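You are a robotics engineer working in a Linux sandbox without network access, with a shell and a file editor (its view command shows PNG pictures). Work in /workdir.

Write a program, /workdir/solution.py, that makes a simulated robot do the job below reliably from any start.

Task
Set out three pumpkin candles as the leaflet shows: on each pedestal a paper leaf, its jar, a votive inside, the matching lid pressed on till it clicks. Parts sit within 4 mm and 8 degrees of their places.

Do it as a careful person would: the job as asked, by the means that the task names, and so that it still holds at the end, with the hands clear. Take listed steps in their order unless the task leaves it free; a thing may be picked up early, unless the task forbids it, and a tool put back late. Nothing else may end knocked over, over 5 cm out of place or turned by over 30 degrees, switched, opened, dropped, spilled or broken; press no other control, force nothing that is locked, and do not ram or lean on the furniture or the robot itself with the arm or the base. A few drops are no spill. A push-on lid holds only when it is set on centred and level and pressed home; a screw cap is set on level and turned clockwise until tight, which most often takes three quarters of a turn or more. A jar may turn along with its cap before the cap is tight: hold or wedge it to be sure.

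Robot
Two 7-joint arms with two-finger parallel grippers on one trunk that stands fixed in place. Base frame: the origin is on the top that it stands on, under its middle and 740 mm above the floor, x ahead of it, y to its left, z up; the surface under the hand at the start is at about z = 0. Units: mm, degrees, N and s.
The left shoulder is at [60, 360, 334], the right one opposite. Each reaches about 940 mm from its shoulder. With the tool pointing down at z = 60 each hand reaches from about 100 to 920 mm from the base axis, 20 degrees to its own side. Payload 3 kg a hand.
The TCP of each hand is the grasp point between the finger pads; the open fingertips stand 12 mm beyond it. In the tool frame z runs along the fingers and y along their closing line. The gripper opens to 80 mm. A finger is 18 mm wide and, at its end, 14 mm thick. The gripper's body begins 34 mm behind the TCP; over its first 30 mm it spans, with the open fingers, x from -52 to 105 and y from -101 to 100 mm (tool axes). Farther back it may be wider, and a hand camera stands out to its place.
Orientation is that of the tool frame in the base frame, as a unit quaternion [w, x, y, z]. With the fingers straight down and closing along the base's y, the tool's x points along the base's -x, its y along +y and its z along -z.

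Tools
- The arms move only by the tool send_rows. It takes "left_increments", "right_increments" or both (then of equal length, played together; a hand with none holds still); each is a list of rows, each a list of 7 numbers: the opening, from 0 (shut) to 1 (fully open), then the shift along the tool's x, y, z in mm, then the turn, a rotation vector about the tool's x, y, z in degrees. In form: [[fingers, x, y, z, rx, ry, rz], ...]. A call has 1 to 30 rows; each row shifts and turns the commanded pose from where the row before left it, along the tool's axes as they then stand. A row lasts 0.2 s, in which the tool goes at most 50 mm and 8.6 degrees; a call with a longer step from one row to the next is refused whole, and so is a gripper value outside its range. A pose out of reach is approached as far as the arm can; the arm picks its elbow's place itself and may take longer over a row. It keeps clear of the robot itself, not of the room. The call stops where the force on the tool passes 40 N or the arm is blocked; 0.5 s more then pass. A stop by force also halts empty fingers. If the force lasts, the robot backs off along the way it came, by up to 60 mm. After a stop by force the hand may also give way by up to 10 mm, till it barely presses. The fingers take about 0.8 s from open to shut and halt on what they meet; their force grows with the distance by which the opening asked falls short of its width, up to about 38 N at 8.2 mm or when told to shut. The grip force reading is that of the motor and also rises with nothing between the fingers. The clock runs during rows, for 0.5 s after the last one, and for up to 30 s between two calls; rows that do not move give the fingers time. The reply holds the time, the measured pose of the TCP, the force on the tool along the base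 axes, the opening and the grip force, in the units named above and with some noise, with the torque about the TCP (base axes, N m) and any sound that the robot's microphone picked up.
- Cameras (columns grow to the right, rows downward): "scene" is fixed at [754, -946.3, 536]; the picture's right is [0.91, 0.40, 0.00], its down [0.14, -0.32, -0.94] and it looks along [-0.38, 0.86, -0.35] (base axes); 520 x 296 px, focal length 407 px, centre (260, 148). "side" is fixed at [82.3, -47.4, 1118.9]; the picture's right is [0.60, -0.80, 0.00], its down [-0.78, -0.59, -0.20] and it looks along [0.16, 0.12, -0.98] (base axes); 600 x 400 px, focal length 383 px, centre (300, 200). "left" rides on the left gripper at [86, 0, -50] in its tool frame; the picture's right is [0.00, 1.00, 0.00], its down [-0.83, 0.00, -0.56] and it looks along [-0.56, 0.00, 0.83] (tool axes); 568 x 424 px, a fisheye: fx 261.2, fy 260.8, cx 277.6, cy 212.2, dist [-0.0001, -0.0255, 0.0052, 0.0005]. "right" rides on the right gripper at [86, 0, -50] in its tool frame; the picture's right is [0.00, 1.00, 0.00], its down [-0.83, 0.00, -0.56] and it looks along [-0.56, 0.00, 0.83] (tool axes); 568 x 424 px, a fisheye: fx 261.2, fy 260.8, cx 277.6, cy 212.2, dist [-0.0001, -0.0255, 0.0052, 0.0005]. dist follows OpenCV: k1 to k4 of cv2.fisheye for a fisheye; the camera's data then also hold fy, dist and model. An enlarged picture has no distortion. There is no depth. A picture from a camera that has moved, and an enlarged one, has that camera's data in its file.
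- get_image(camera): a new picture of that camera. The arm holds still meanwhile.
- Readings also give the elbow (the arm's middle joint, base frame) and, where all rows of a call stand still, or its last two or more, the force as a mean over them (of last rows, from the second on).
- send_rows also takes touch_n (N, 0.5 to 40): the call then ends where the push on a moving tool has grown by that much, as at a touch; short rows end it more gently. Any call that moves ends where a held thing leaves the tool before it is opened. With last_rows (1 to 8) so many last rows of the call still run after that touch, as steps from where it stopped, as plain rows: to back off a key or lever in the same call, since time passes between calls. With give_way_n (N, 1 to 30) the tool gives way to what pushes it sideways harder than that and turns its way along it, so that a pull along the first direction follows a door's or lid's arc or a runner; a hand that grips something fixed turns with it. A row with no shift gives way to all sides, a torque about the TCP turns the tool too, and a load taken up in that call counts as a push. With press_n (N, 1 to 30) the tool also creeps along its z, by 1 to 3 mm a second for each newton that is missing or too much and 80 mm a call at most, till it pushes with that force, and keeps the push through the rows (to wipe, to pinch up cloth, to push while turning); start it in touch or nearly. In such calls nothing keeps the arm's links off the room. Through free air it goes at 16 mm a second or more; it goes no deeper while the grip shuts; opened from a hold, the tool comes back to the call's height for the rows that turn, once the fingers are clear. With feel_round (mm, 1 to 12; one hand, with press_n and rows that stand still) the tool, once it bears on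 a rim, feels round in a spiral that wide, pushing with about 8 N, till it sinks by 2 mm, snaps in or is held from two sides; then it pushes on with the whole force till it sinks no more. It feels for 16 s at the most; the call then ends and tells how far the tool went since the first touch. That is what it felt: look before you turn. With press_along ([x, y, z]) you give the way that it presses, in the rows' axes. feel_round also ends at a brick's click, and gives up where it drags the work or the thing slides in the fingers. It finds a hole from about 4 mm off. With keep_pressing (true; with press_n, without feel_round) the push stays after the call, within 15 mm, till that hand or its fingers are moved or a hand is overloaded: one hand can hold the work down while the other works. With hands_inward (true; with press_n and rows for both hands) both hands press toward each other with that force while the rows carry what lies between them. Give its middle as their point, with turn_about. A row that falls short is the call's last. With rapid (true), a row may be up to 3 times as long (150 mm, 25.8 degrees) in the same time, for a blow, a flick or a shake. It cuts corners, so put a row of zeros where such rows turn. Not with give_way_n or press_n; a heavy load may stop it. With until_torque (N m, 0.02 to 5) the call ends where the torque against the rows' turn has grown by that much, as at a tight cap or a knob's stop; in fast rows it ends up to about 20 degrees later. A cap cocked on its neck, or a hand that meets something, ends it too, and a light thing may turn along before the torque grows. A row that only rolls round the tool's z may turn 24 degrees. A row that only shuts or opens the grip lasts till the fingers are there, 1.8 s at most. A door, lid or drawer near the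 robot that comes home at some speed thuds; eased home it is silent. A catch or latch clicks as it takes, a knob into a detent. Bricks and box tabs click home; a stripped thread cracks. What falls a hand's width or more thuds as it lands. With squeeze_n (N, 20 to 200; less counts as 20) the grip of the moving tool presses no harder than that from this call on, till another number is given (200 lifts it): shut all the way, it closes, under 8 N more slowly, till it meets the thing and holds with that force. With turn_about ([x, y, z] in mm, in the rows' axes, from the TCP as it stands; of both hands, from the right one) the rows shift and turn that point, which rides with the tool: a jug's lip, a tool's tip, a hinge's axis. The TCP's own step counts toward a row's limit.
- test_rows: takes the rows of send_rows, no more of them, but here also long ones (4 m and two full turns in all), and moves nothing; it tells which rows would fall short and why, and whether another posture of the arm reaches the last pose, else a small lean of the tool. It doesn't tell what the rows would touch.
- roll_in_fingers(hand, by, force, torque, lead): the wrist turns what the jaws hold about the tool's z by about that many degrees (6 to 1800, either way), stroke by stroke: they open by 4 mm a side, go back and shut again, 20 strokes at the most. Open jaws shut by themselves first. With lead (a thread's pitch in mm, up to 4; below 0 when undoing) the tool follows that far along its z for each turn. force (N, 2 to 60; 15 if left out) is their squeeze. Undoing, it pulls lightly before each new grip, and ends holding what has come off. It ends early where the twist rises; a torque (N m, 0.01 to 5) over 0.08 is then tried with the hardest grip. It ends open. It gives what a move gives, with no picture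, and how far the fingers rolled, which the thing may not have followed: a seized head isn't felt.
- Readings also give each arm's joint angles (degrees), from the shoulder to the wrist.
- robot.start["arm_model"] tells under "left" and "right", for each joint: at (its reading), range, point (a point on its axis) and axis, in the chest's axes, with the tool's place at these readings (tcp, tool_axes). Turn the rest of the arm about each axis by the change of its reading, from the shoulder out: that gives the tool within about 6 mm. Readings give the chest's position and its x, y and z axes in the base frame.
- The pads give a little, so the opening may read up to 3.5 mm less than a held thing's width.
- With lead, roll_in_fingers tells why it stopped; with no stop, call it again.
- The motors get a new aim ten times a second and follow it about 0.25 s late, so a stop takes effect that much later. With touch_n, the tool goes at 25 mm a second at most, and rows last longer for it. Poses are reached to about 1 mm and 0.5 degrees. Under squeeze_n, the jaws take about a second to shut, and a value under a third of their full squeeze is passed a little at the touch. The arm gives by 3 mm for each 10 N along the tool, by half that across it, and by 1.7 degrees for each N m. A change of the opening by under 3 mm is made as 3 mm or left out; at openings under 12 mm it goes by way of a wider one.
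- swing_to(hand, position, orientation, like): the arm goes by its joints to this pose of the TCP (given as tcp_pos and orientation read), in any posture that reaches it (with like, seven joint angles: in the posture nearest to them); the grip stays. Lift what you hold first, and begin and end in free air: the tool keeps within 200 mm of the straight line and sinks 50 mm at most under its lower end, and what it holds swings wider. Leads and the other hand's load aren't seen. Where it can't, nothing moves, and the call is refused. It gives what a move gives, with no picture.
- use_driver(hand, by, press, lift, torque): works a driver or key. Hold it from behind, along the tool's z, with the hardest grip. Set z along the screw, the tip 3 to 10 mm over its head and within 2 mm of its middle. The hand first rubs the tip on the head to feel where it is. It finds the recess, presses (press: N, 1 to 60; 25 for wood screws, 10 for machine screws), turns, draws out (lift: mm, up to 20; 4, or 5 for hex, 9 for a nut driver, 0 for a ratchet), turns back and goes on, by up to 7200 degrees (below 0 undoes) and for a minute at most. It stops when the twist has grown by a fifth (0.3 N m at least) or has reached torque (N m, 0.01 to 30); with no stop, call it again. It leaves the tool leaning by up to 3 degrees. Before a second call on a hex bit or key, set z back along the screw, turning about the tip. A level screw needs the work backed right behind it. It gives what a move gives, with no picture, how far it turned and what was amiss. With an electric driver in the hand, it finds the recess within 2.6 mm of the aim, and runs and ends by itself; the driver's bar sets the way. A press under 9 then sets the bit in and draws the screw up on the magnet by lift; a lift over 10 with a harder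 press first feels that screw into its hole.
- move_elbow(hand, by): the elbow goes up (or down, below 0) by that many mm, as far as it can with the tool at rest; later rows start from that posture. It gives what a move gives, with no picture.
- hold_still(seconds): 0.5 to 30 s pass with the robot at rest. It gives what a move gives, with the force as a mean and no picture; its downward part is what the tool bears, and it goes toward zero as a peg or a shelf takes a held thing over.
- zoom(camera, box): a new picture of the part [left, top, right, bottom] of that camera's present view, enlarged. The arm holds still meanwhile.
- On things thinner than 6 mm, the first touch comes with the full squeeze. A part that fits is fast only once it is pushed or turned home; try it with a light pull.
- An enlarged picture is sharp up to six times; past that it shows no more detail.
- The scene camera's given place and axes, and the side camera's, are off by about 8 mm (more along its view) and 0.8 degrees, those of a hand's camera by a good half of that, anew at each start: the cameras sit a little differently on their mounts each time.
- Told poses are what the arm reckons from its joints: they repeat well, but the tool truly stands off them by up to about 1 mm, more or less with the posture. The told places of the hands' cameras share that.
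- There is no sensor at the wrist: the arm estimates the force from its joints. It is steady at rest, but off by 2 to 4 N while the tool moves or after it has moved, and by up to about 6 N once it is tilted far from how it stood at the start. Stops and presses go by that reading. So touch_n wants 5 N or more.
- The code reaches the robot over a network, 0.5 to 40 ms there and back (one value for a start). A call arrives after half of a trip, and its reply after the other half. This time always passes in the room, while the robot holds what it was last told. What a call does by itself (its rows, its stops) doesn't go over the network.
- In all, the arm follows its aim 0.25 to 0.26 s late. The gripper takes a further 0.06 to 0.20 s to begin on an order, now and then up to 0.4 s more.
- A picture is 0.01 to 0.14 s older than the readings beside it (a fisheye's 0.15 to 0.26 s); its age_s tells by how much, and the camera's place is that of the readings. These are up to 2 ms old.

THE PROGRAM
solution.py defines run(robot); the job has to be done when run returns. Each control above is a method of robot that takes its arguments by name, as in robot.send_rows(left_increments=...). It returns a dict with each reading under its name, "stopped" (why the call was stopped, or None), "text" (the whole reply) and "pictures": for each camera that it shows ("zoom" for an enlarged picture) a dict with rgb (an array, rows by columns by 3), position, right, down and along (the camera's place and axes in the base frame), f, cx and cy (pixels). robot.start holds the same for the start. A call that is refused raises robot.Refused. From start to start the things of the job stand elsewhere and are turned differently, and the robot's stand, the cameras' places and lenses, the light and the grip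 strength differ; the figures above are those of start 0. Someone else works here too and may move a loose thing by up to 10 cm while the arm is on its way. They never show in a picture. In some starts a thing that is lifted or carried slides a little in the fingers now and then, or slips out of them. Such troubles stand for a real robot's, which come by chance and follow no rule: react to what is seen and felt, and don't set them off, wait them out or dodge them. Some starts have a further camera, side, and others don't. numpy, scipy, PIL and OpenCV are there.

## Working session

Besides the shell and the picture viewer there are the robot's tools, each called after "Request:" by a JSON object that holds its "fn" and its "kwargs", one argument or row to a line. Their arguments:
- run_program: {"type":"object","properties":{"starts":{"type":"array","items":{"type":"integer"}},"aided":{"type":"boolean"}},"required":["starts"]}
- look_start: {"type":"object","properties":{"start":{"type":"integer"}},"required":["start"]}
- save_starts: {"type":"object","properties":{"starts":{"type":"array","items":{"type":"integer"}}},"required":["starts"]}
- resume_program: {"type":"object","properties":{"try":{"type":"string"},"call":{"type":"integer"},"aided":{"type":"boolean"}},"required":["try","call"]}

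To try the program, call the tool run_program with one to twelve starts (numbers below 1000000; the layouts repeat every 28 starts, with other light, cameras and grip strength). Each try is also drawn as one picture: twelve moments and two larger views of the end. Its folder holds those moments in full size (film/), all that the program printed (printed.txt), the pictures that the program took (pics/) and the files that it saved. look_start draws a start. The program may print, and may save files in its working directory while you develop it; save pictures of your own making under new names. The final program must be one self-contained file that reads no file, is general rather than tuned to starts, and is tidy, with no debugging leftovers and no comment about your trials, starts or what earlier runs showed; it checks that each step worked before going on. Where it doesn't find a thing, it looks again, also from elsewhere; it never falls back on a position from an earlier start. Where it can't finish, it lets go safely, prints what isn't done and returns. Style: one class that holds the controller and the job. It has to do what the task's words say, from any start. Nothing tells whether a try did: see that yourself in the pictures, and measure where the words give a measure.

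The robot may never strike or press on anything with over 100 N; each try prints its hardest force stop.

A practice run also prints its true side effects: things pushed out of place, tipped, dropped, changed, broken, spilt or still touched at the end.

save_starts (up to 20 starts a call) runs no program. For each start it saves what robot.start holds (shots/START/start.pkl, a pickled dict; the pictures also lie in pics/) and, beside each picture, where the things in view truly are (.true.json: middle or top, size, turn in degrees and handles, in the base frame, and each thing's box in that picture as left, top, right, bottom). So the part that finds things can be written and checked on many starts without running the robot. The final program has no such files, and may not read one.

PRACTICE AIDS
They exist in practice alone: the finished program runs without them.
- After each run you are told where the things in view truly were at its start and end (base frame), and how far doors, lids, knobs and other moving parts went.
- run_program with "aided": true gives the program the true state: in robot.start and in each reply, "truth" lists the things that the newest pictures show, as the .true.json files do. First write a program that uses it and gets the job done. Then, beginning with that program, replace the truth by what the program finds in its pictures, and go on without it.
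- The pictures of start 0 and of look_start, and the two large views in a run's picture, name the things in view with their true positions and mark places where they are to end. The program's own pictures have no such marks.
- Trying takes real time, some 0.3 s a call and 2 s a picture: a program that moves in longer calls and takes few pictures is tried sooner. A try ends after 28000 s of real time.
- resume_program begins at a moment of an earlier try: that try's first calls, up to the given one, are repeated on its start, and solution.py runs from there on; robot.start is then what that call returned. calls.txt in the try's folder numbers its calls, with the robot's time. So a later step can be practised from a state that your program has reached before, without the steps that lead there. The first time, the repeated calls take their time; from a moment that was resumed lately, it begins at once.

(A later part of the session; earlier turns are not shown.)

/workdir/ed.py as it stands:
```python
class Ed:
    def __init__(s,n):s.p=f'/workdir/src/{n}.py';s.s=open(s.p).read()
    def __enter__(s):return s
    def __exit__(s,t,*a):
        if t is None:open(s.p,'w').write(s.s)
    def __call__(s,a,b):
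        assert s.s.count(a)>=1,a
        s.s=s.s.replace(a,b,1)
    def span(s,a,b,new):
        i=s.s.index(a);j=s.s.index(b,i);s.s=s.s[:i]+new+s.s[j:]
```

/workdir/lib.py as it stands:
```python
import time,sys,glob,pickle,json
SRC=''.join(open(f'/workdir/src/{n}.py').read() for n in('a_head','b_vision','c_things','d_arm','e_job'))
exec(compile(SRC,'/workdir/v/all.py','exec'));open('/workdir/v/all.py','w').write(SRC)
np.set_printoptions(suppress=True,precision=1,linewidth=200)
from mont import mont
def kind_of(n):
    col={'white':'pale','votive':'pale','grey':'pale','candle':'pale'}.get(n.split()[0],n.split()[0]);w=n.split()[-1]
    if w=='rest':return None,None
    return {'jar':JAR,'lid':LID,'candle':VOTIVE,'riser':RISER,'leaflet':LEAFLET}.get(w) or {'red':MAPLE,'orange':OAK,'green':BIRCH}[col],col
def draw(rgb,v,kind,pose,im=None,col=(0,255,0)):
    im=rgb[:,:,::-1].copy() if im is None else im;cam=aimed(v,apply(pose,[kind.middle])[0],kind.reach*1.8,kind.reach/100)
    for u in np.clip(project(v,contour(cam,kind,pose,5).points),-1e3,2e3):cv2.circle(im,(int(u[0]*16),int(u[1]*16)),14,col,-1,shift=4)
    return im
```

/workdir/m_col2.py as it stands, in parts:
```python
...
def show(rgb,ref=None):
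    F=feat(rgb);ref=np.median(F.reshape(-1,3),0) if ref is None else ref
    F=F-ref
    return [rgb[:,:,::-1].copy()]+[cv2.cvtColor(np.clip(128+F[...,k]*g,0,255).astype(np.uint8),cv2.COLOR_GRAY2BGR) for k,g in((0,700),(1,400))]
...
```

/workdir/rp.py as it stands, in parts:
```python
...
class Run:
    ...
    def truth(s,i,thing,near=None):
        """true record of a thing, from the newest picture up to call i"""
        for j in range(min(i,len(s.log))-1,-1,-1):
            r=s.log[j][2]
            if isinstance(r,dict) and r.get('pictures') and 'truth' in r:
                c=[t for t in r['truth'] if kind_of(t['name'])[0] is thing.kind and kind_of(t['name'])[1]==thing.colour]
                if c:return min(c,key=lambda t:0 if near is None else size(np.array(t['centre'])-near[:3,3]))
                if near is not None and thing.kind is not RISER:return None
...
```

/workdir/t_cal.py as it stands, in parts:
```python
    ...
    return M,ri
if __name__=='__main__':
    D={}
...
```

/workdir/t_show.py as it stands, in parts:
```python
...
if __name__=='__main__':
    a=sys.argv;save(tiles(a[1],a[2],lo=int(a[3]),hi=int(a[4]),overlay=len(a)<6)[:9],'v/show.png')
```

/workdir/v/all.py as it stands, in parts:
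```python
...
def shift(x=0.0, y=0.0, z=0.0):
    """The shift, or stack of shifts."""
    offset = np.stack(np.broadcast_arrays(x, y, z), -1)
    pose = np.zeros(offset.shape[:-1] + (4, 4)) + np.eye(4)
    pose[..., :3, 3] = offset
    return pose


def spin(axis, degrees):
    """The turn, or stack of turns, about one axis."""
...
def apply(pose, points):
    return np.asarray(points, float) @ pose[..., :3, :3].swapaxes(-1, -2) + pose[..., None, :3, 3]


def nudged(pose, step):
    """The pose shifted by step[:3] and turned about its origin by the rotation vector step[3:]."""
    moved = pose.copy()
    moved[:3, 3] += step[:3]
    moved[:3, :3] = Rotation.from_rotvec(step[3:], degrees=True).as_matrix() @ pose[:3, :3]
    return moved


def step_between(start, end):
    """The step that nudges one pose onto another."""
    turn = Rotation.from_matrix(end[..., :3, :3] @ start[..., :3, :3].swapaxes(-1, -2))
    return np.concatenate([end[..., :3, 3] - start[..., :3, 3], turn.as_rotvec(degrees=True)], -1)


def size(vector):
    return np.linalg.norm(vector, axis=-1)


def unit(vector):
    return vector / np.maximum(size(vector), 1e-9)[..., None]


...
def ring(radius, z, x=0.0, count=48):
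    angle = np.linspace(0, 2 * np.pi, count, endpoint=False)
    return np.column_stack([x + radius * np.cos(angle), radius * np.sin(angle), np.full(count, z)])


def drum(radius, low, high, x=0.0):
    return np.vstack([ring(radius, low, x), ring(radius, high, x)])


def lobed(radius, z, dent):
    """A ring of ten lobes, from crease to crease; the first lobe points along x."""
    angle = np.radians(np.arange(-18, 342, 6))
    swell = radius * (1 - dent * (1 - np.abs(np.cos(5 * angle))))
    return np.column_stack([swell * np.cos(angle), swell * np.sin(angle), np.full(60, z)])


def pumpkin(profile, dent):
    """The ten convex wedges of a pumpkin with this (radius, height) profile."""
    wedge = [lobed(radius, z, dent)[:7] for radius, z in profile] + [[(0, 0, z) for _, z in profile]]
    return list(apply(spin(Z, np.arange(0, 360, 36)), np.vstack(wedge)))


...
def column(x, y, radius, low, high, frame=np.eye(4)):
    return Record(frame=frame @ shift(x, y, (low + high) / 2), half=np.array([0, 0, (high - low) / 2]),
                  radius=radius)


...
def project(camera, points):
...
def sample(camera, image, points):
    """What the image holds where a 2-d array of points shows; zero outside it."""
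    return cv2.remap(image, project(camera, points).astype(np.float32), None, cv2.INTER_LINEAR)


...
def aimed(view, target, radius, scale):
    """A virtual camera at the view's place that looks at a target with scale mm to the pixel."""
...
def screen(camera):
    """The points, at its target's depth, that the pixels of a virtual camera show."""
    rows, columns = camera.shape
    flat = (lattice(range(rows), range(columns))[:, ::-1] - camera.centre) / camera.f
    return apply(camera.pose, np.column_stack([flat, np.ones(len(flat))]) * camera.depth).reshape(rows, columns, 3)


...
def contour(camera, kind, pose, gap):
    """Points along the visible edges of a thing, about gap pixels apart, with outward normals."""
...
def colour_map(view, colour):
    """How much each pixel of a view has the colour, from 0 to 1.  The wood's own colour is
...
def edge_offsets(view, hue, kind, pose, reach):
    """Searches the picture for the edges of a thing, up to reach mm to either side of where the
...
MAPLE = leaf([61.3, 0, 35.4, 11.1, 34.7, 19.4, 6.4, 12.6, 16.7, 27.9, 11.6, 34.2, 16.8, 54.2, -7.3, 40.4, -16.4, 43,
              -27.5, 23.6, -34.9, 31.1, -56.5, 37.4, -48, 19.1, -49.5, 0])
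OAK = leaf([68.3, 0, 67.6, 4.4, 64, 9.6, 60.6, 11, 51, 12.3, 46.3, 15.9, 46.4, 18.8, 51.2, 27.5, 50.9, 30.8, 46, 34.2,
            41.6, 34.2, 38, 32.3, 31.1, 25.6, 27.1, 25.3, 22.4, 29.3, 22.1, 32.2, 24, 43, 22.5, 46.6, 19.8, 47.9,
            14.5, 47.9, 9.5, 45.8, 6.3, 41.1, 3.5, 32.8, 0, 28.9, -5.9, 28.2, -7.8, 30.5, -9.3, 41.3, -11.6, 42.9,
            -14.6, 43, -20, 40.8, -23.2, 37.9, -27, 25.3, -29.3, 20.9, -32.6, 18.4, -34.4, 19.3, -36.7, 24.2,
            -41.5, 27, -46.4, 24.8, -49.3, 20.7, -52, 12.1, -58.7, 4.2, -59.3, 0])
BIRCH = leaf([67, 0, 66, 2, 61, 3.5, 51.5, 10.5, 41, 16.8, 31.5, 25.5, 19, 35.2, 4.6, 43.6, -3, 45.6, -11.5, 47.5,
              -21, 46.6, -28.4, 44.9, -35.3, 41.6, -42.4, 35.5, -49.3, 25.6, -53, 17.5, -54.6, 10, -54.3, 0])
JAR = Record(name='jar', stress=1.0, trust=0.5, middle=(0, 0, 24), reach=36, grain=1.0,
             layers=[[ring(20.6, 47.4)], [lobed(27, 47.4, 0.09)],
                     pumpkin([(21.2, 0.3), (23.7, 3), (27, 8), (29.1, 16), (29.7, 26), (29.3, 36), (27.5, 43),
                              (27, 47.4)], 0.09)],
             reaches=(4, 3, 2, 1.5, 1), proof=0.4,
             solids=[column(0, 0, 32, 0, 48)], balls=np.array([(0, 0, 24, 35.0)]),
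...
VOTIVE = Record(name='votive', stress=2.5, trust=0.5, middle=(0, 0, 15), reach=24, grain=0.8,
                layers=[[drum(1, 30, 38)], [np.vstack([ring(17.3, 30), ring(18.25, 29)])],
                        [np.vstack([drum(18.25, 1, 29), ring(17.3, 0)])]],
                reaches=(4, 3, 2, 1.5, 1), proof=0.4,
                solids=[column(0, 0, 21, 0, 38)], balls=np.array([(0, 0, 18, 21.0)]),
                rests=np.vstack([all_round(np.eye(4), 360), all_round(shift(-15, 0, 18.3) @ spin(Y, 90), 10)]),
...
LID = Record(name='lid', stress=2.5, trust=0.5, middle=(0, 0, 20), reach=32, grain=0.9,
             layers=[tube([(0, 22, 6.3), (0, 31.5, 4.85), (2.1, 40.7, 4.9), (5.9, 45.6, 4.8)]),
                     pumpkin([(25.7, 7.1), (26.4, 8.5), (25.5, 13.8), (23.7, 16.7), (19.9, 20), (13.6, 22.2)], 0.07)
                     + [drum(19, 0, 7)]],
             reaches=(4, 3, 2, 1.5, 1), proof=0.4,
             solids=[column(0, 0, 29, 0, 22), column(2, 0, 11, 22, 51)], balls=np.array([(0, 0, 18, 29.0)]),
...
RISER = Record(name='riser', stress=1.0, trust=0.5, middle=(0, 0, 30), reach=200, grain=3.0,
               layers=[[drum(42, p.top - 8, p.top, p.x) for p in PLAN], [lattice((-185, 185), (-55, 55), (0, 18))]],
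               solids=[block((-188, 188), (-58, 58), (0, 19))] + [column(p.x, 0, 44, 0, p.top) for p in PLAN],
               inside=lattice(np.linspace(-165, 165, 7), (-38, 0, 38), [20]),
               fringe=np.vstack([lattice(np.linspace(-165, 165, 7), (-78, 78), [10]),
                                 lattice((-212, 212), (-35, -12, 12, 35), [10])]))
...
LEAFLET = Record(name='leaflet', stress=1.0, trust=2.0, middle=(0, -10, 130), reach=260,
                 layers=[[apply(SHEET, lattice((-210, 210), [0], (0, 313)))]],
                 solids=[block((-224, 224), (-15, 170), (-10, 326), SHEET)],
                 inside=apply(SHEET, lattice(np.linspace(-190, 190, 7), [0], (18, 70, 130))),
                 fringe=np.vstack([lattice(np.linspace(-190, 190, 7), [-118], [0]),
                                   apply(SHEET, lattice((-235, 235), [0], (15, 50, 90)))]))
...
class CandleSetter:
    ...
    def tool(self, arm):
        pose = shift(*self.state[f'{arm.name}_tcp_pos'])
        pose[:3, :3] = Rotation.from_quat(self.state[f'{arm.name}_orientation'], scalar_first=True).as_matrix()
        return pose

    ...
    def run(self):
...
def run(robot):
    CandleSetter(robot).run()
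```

```bash
cd /workdir; python - <<'EOF'
import pickle
A=pickle.load(open('views.pkl','rb'))
for k in('jar','lid','votive','leaf'):pickle.dump([o for o in A if o['kind']==k],open(f'views_{k}.pkl','wb'))
EOF
rm views.pkl; cat > vs.py <<'EOF'
from rp import *
def load(kind):
    A=[Record(**o) for o in pickle.load(open(f'views_{kind}.pkl','rb'))]
    for o in A:o.kind=[RISER,LEAFLET,MAPLE,BIRCH,OAK,JAR,JAR,JAR,VOTIVE,VOTIVE,VOTIVE,LID,LID,LID][o.index]
    return A
def opened(o):
    v=Record(**o.view);r,g,b=cv2.split(np.log(v.rgb.astype(np.float32)+8));v.pixels=np.dstack([r-g,g-b,(r+g+b)/3]);v.open=v.open.astype(np.float32)
    return v,colour_map(v,o.colour)
def tile(o,P,kind=None,side=480,overlay=True,text='',zoom=1.25):
    kind=kind or o.kind;v=Record(**o.view)
    cam=aimed(v,apply(P,[kind.middle])[0],kind.reach*zoom,kind.reach*2*zoom/side)
    im=sample(v,np.ascontiguousarray(v.rgb),screen(cam))
    im=draw(im,cam,kind,P) if overlay else im[:,:,::-1].copy()
    cv2.putText(im,f"{o.run[-3:]}:{o.n} {text}",(3,14),0,.45,(255,255,255),1)
    return cv2.resize(im,(side,side))
def save(out,fn='v/show.png',cols=3):
    out=out+[out[0]*0]*(-len(out)%cols)
    cv2.imwrite(fn,np.vstack([np.hstack(out[i:i+cols]) for i in range(0,len(out),cols)]))
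EOF
cat > /tmp/a.py <<'EOF'
import sys;sys.path.insert(0,'/workdir')
from vs import *
A=load('jar');H=[o for o in A if o.held]
def lean(o):return np.degrees(np.arccos(-o.tool[2,2]))
H.sort(key=lean);print([round(lean(o)) for o in H])
S=[H[i] for i in(2,12,25,33,42,49)]
save([tile(o,o.truth,side=640,overlay=False,text=f'{lean(o):.0f}') for o in S])
EOF
python /tmp/a.py
```

```text
[0, 0, 0, 0, 0, 0, 0, 0, 0, 0, 0, 0, 0, 0, 0, 0, 0, 0, 0, 0, 0, 0, 0, 15, 15, 15, 15, 15, 15, 15, 15, 15, 15, 15, 15, 15, 15, 15, 15, 24, 24, 24, 24, 30, 30, 30, 33, 45, 45, 45]
```

View /workdir/v/show.png

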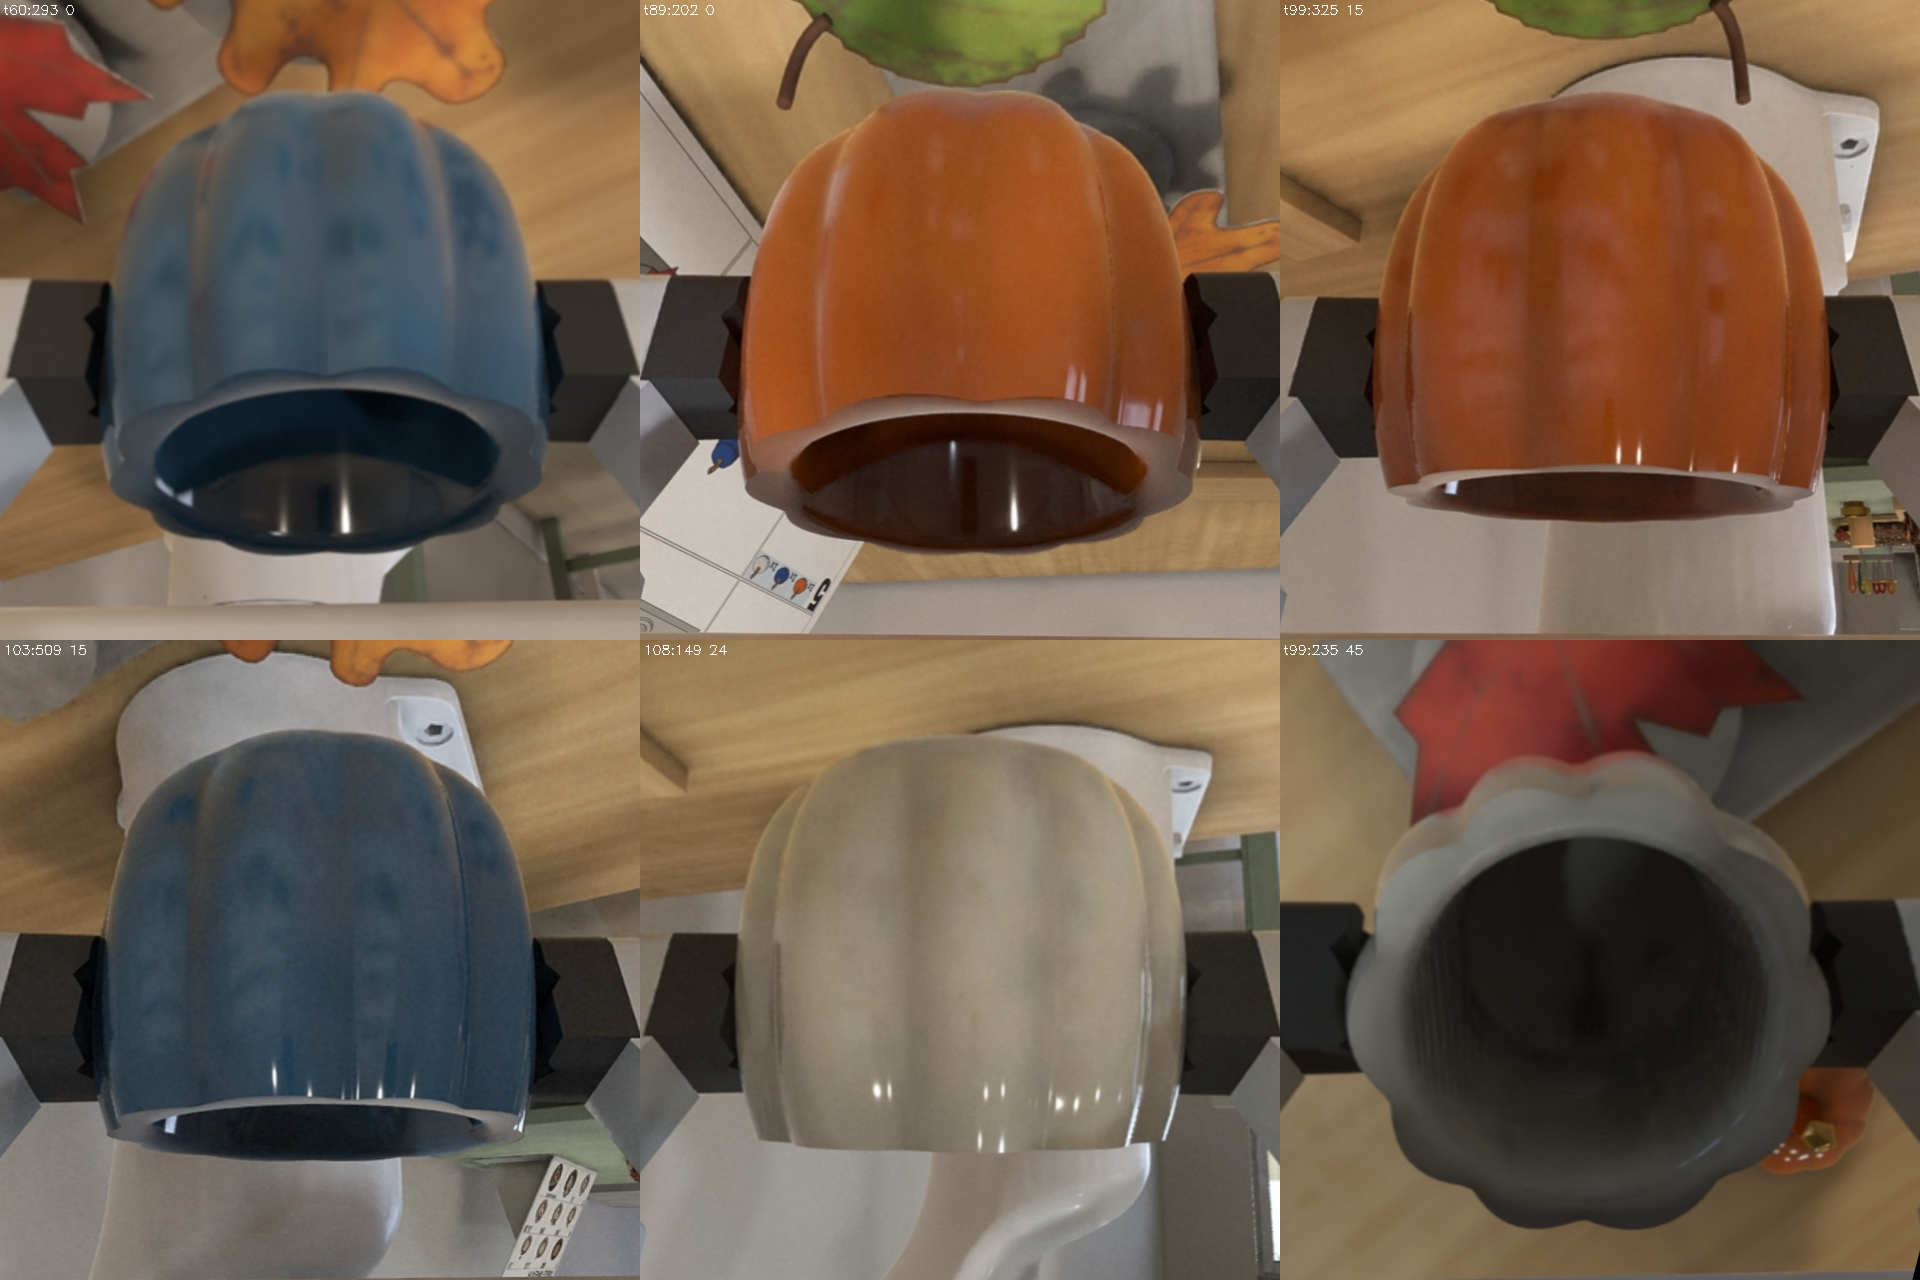

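```bash
cd /workdir; cat > m_jar.py <<'EOF'
from vs import *
np.set_printoptions(precision=2)
A=load('jar');A=[o for o in A if o.held]+[o for o in A if not o.held][::2]
ZS=[0.3,3,8,16,26,36,43]
th=np.array([20.6,47.4,27,47.4,21.2,23.7,27,29.1,29.7,29.3,27.5,0.09,0.09,0.0])
def lob(radius,z,dent,h):
    a=np.radians(np.arange(-18,342,6));s=radius*(1-dent*(1-np.abs(np.cos(5*a)))+h*np.sin(10*a)**2)
    return np.column_stack([s*np.cos(a),s*np.sin(a),np.full(60,z)])
def build(t):
    prof=list(zip(t[4:11],ZS))+[(t[2],t[3])]
    w=[lob(r,z,t[11] if z<45 else t[12],t[13])[:7] for r,z in prof]+[[(0,0,z) for _,z in prof]]
    return Record(**{**vars(JAR),'layers':[[ring(t[0],t[1])],[lob(t[2],t[3],t[12],t[13])],list(apply(spin(Z,np.arange(0,360,36)),np.vstack(w)))]})
for o in A:o.P=o.truth.copy()
for it,reach in enumerate((2,1.5,1.5,1,1,1)):
    K=build(th);H=np.zeros((14,14));g=np.zeros(14);Q=[];E=[]
    for o in A:
        v,hue=opened(o);e=edge_offsets(v,hue,K,o.P,reach)
        L=apply(inv(o.P),e.points);n=e.normals@o.P[:3,:3];r=size(L[:,:2]);nr=(n[:,:2]*L[:,:2]).sum(1)/np.maximum(r,1);a=np.arctan2(L[:,1],L[:,0])
        inner=(r<22.5)&(L[:,2]>46);top=np.clip((L[:,2]-43)/(th[3]-43),0,1)*~inner
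        B=np.zeros((len(L),14));B[:,0]=inner*nr;B[:,1]=inner*n[:,2];B[:,2]=top*nr;B[:,3]=top*n[:,2]
        for k in range(7):B[:,4+k]=~inner*nr*np.interp(L[:,2],ZS+[th[3]],np.eye(8)[k])
        d=-(1-np.abs(np.cos(5*a)))*r*nr*~inner;B[:,11]=d*(1-top);B[:,12]=d*top;B[:,13]=np.sin(10*a)**2*r*nr*~inner
        S=np.hstack([e.normals,np.radians(np.cross(e.points-o.P[:3,3],e.normals))])
        room=np.array([1,1,.6,.4,.4,2]) if o.held else np.array([1,1,.5,.1,.1,2]);off=step_between(o.truth,o.P)
        sc=max(.2+e.pixel,.35*reach);st=np.zeros(6)
        for _ in range(4):
            w=60*e.lengths/e.whole*e.sure/(sc**2*(1+((e.offsets-S@st)/sc)**2)**2)
            M=S.T*w@S+np.diag(room**-2.);st=np.linalg.solve(M,S.T@(w*e.offsets)-off/room**2)
        C=B.T*w@S;H+=B.T*w@B-C@np.linalg.solve(M,C.T);g+=B.T@(w*(e.offsets-S@st))
        o.P=nudged(o.P,st);Q.append((e.sure*np.exp(-((e.offsets-S@st)/(.25+e.pixel))**2))@e.lengths/e.lengths.sum())
        x=unit(np.cross(o.tool[:3,1],[0,0,-1]));dd=step_between(o.truth,o.P);E.append([dd[:3]@x,dd[:3]@np.cross([0,0,-1],x),dd[2],dd[5]])
    th+=1.5*np.linalg.solve(H+np.diag([1]*11+[1e3]*3),g);Q=np.array(Q);E=np.array(E);h=np.array([o.held for o in A]);nr_=np.array([o.dist<215 for o in A])
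    print(it,th[:11],th[11:].round(3).tolist(),'Q',Q[h].mean().round(3),Q[~h].mean().round(3),'held',E[h].mean(0),E[h].std(0),'hover',E[~h&nr_].mean(0),E[~h&nr_].std(0),flush=True)
H_=[o for o in A if o.held];O=[o for o in A if not o.held]
save([tile(o,o.P,build(th),side=500) for o in H_[::9][:6]+O[::30][:3]])
EOF
time python m_jar.py
```

```text
0 [20.68 47.51 26.76 48.16 21.38 24.21 27.3  29.53 30.17 29.56 27.73] [0.096, 0.082, -0.002] Q 0.4 0.477 held [ 0.17  0.13  0.25 -0.01] [0.33 0.34 0.25 0.22] hover [ 0.35  0.16  0.1  -0.23] [0.35 0.45 0.13 0.25]
1 [20.71 47.52 26.69 48.42 21.09 24.35 27.35 29.64 30.31 29.67 28.01] [0.093, 0.081, -0.003] Q 0.594 0.629 held [ 0.02  0.22  0.21 -0.13] [0.43 0.44 0.29 0.28] hover [ 0.47  0.25  0.02 -0.38] [0.55 0.57 0.19 0.39]
2 [20.71 47.46 26.69 48.43 20.85 24.38 27.35 29.66 30.32 29.69 28.24] [0.088, 0.082, -0.003] Q 0.625 0.661 held [-0.04  0.25  0.12 -0.18] [0.48 0.49 0.29 0.27] hover [ 0.47  0.27 -0.06 -0.38] [0.59 0.61 0.21 0.41]
3 [20.71 47.42 26.69 48.42 20.79 24.38 27.35 29.66 30.33 29.71 28.25] [0.085, 0.082, -0.003] Q 0.691 0.707 held [-0.04  0.27  0.11 -0.21] [0.53 0.51 0.31 0.38] hover [ 0.45  0.27 -0.07 -0.37] [0.62 0.63 0.24 0.45]
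4 [20.7  47.39 26.69 48.41 20.78 24.39 27.34 29.66 30.33 29.72 28.23] [0.083, 0.083, -0.003] Q 0.701 0.71 held [-0.03  0.27  0.13 -0.24] [0.56 0.53 0.31 0.41] hover [ 0.44  0.27 -0.07 -0.37] [0.62 0.63 0.24 0.46]
5 [20.7  47.39 26.7  48.43 20.77 24.37 27.33 29.65 30.32 29.73 28.23] [0.081, 0.083, -0.003] Q 0.705 0.714 held [-0.03  0.27  0.14 -0.27] [0.57 0.54 0.31 0.44] hover [ 0.43  0.27 -0.07 -0.37] [0.63 0.63 0.24 0.45]
real	0m28.140s
user	0m27.273s
sys	0m1.560s
```

View /workdir/v/show.png

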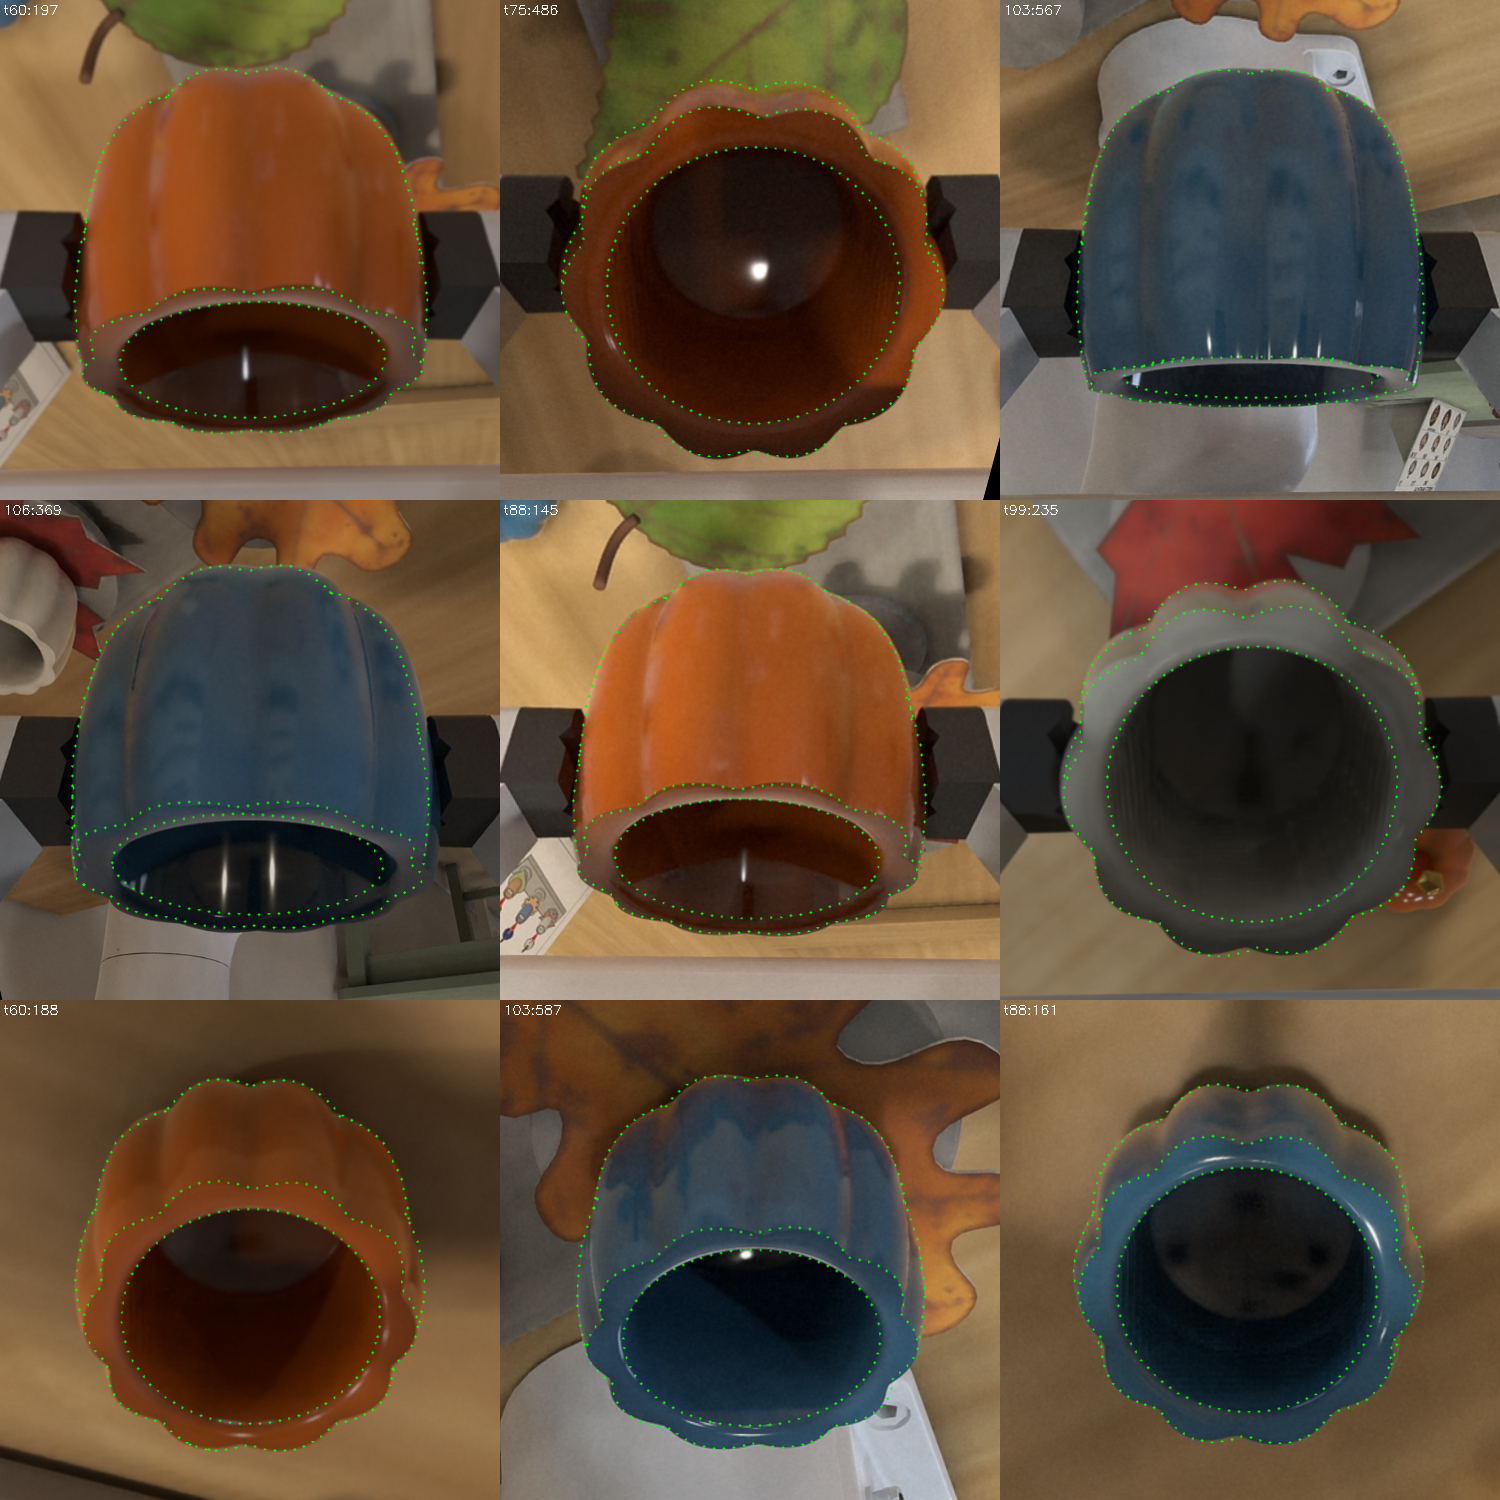

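```bash
cd /workdir; python - <<'EOF'
from ed import Ed
with Ed('c_things') as r:
    r.span("             layers=[[ring(20.6, 47.4)]","             reaches=(4, 3, 2, 1.5, 1), proof=0.4,\n             solids=[column(0, 0, 32","""             layers=[[ring(20.7, 47.4)], [lobed(26.7, 48.3, 0.083)],
                     pumpkin([(20.8, 0.3), (24.4, 3), (27.3, 8), (29.6, 16), (30.3, 26), (29.7, 36), (28.2, 43),
                              (26.7, 48.3)], 0.083)],
""")
EOF
cat > /tmp/a.py <<'EOF'
import sys;sys.path.insert(0,'/workdir')
from vs import *
A=load('lid');H=[o for o in A if o.held];O=[o for o in A if not o.held]
def lean(o):return np.degrees(np.arcsin(-o.tool[2,0]))
H.sort(key=lean);print([round(lean(o)) for o in H])
S=[H[i] for i in(1,8,14,20,25,28)]+O[::29]
save([tile(o,o.truth,side=600,text=f'{lean(o):.0f}') for o in S])
EOF
python /tmp/a.py
```

```text
[-30, -30, -30, -30, -15, -15, -15, -15, -15, -15, 0, 0, 0, 0, 0, 0, 0, 0, 0, 0, 0, 0, 0, 0, 0, 0, 0, 0, 24]
```

View /workdir/v/show.png

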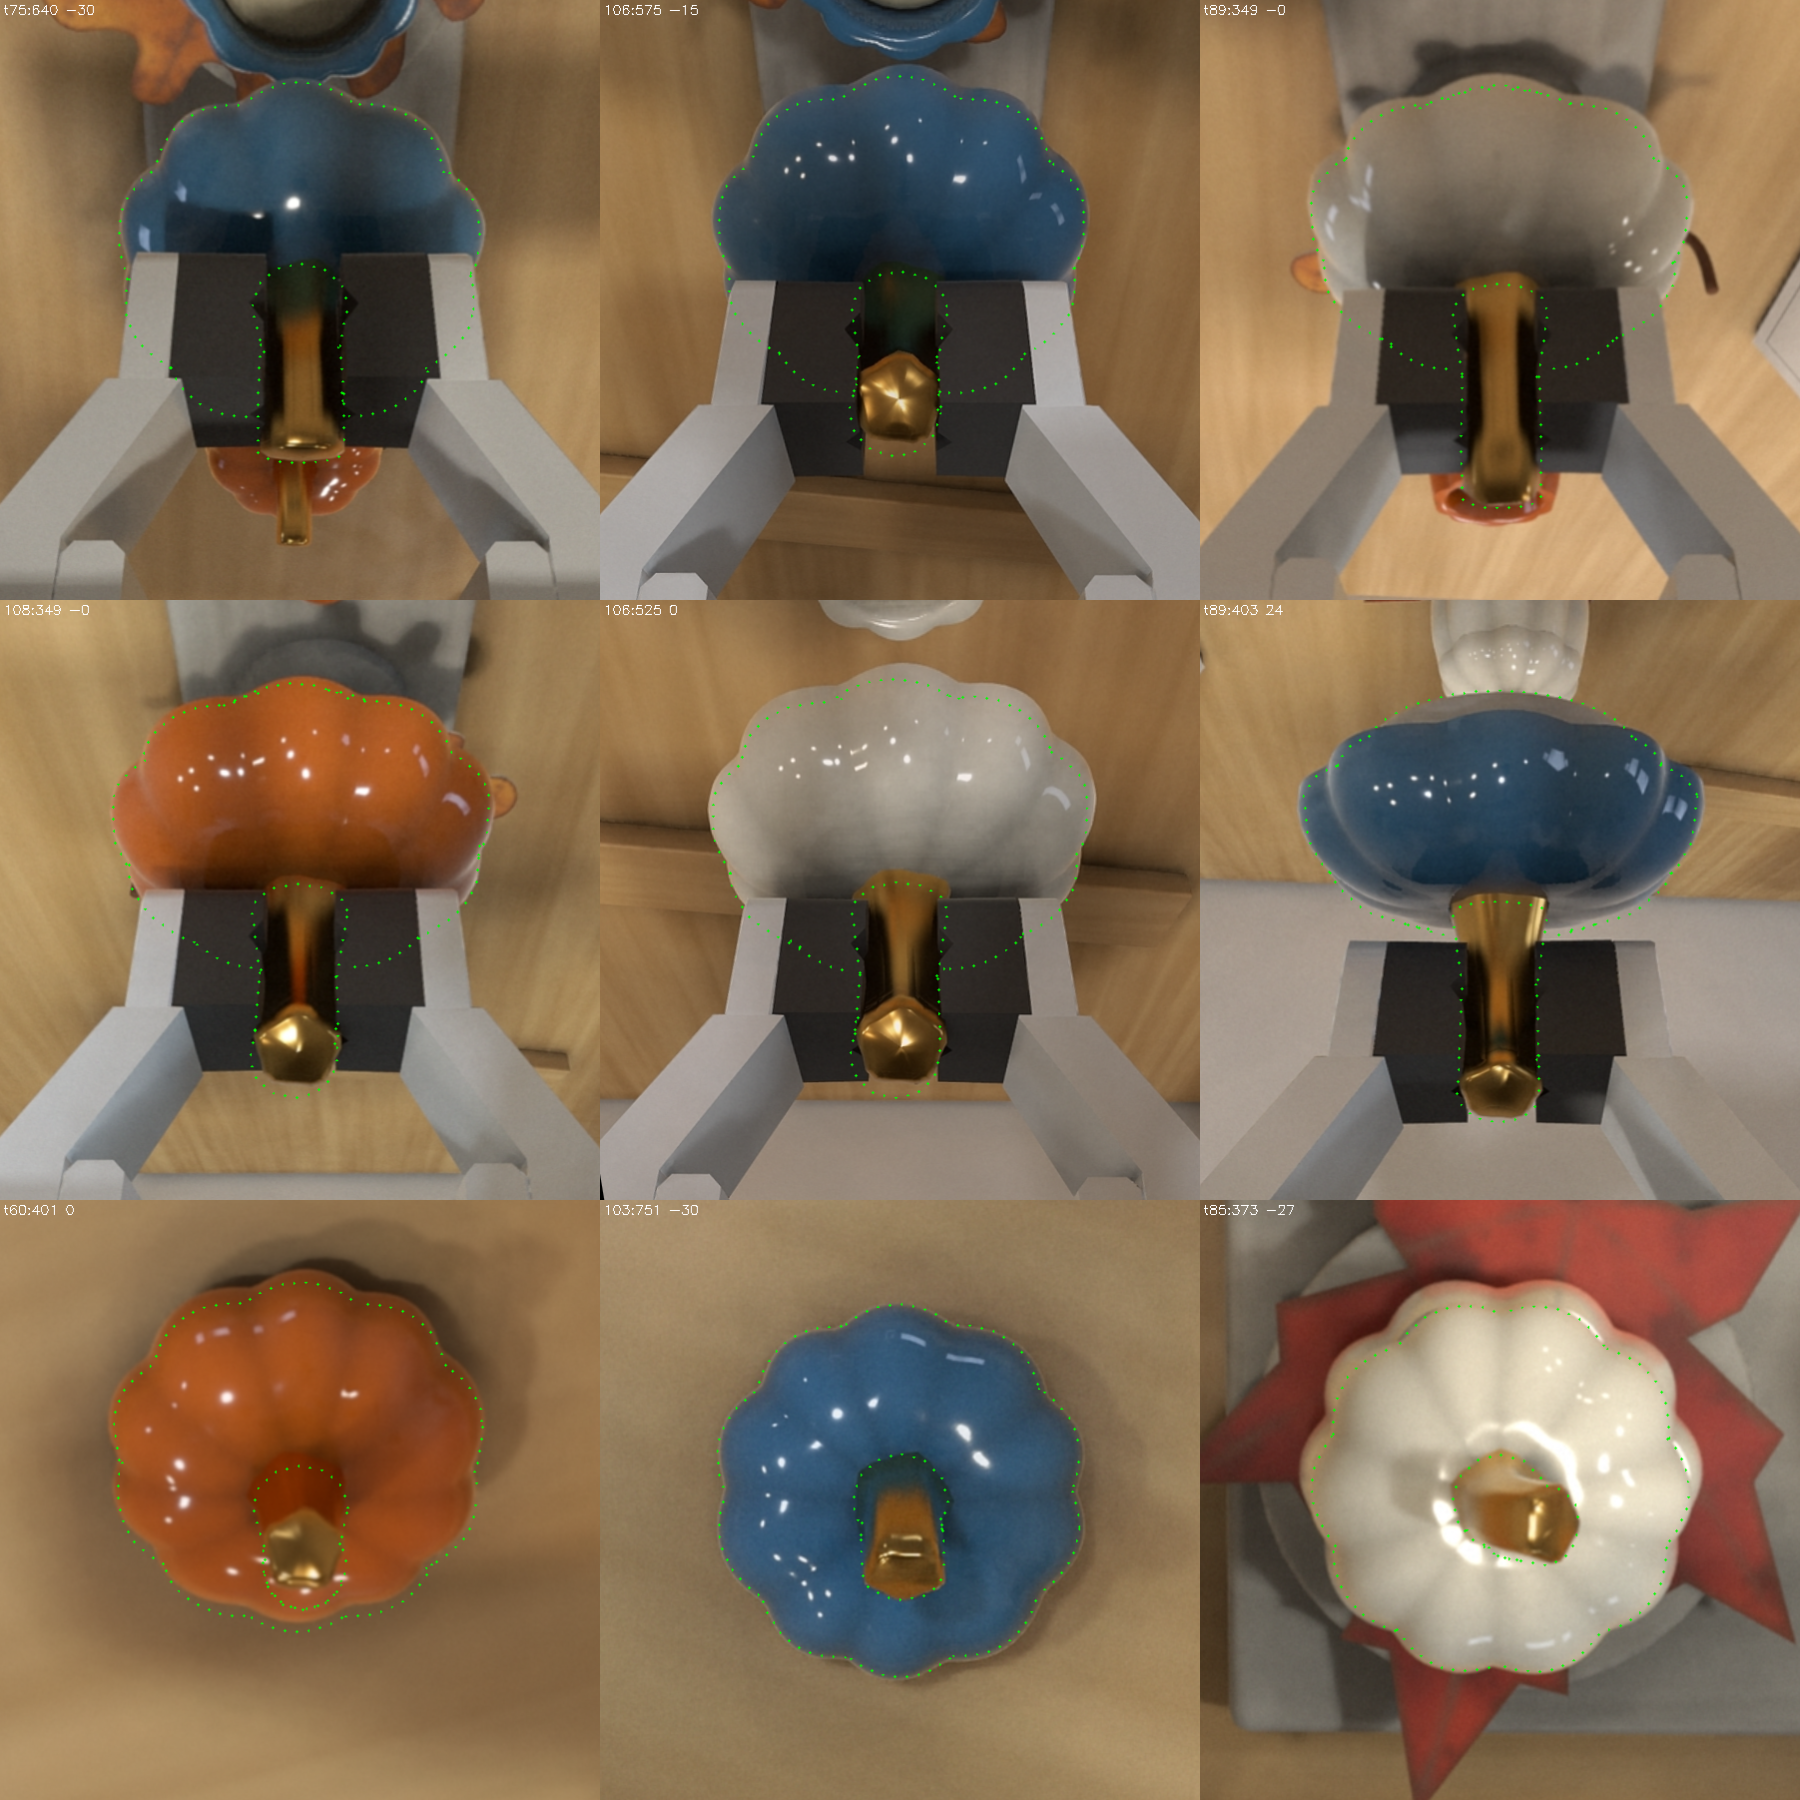

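```bash
cd /workdir; cat > m_shape.py <<'EOF'
from vs import *
from scipy.spatial import cKDTree
np.set_printoptions(precision=2)
def adjust(A,build,th,prior,reaches,held_room=(1,1,.6,.7,.7,2)):
    th=np.array(th,float);prior=np.array(prior,float);th0=th.copy();N=len(th)
    for o in A:o.P=o.truth.copy()
    for it,reach in enumerate(reaches):
        K=build(th);Ks=[build(th+np.eye(N)[k]*prior[k]*.25) for k in range(N)];H=np.zeros((N,N));g=np.zeros(N);Q=[];E=[]
        for o in A:
            v,hue=opened(o);e=edge_offsets(v,hue,K,o.P,reach)
            cam=aimed(v,apply(o.P,[K.middle])[0],K.reach*1.8,K.reach/100);px=project(cam,e.points);B=np.zeros((len(px),N))
            n2=project(cam,e.points+e.normals*.1)-px;per=size(n2)*10;n2=unit(n2)
            for k in range(N):
                l=contour(cam,Ks[k],o.P,1.5);d,j=cKDTree(np.hstack([l.pixels,l.normals*6])).query(np.hstack([px,n2*6]))
                B[:,k]=np.where(d<4,((l.pixels[j]-px)*unit(n2+l.normals[j])).sum(1)/per/(prior[k]*.25),0)
            S=np.hstack([e.normals,np.radians(np.cross(e.points-o.P[:3,3],e.normals))])
            room=np.array(held_room) if o.held else np.array([1,1,.5,.1,.1,2]);off=step_between(o.truth,o.P)
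            sc=max(.2+e.pixel,.35*reach);st=np.zeros(6)
            for _ in range(4):
                w=60*e.lengths/e.whole*e.sure/(sc**2*(1+((e.offsets-S@st)/sc)**2)**2)
                M=S.T*w@S+np.diag(room**-2.);st=np.linalg.solve(M,S.T@(w*e.offsets)-off/room**2)
            C=B.T*w@S;H+=B.T*w@B-C@np.linalg.solve(M,C.T);g+=B.T@(w*(e.offsets-S@st))
            o.P=nudged(o.P,st);Q.append((e.sure*np.exp(-((e.offsets-S@st)/(.25+e.pixel))**2))@e.lengths/max(e.lengths.sum(),1e-3))
            x=unit(np.cross(o.tool[:3,1],[0,0,-1]));dd=step_between(o.truth,o.P);E.append([dd[:3]@x,dd[:3]@np.cross([0,0,-1],x),dd[2],dd[5]])
        th+=1.3*np.linalg.solve(H+np.diag(4/prior**2),g-(th-th0)/prior**2);Q=np.array(Q);E=np.array(E);h=np.array([o.held for o in A]);nr=np.array([o.dist<215 for o in A])
        print(it,'Q',Q[h].mean().round(3),Q[~h].mean().round(3),'held',E[h].mean(0),E[h].std(0),'hover',E[~h&nr].mean(0),E[~h&nr].std(0),flush=True)
    print(th.round(3).tolist());return th
def tube5(path,count=5):
    path=np.array(path,float);lean=np.degrees(np.arctan2(np.gradient(path[:,0]),np.gradient(path[:,1])))
    rings=[apply(shift(x,0,z)@spin(Y,a),ring(r,0,count=count)) for (x,z,r),a in zip(path,lean)]
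    return [np.vstack(p) for p in zip(rings,rings[1:])]
if __name__=='__main__':
    A=load('lid');A=[o for o in A if o.held or o.lift<5]
    def build(t):
        return Record(**{**vars(LID),'layers':[tube5([(0,t[0],t[1]),(0,26,t[2]),(t[3],33,t[4]),(t[5],40,t[6]),(t[7],t[8],t[9])]),
          pumpkin([(t[10],t[11]),(t[12],9),(t[13],13),(t[14],16.5),(t[15],19.5),(13.6,t[16])],t[17])+[drum(t[18],0,7)]]})
    th=adjust(A,build,[21,7,5.6,0.2,5,2.1,5.1,5.9,44.8,5.3,26,6.3,26.7,25.7,23.4,19.4,21.5,.07,19],[1]*17+[.02,1],(2,1.5,1.5,1,1,1))
    H_=[o for o in A if o.held];O=[o for o in A if not o.held]
    save([tile(o,o.P,build(th),side=500) for o in H_[::5][:6]+O[::17][:3]])
EOF
time python m_shape.py
```

```text
0 Q 0.605 0.544 held [ 0.17  0.27 -0.02 -0.14] [0.47 0.47 0.18 0.18] hover [ 0.4   0.15 -0.19 -0.09] [0.45 0.44 0.12 0.27]
1 Q 0.678 0.656 held [ 0.23  0.31  0.11 -0.25] [0.57 0.51 0.23 0.23] hover [ 0.39  0.16 -0.17 -0.16] [0.55 0.54 0.16 0.35]
2 Q 0.696 0.675 held [ 0.24  0.31  0.17 -0.28] [0.62 0.53 0.23 0.27] hover [ 0.38  0.15 -0.15 -0.18] [0.59 0.57 0.16 0.35]
3 Q 0.717 0.7 held [ 0.27  0.31  0.21 -0.34] [0.64 0.54 0.23 0.31] hover [ 0.37  0.15 -0.14 -0.24] [0.6  0.58 0.18 0.39]
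4 Q 0.72 0.704 held [ 0.26  0.32  0.21 -0.39] [0.65 0.54 0.23 0.34] hover [ 0.36  0.14 -0.13 -0.25] [0.6  0.58 0.18 0.4 ]
5 Q 0.716 0.706 held [ 0.26  0.32  0.21 -0.37] [0.65 0.54 0.22 0.36] hover [ 0.37  0.14 -0.12 -0.27] [0.6  0.58 0.18 0.41]
[20.454, 6.981, 5.231, 0.862, 4.746, 2.469, 4.923, 6.691, 44.169, 5.029, 26.427, 6.644, 26.484, 25.602, 23.09, 18.749, 22.321, 0.07, 18.805]
real	0m26.602s
user	0m26.153s
sys	0m1.019s
```

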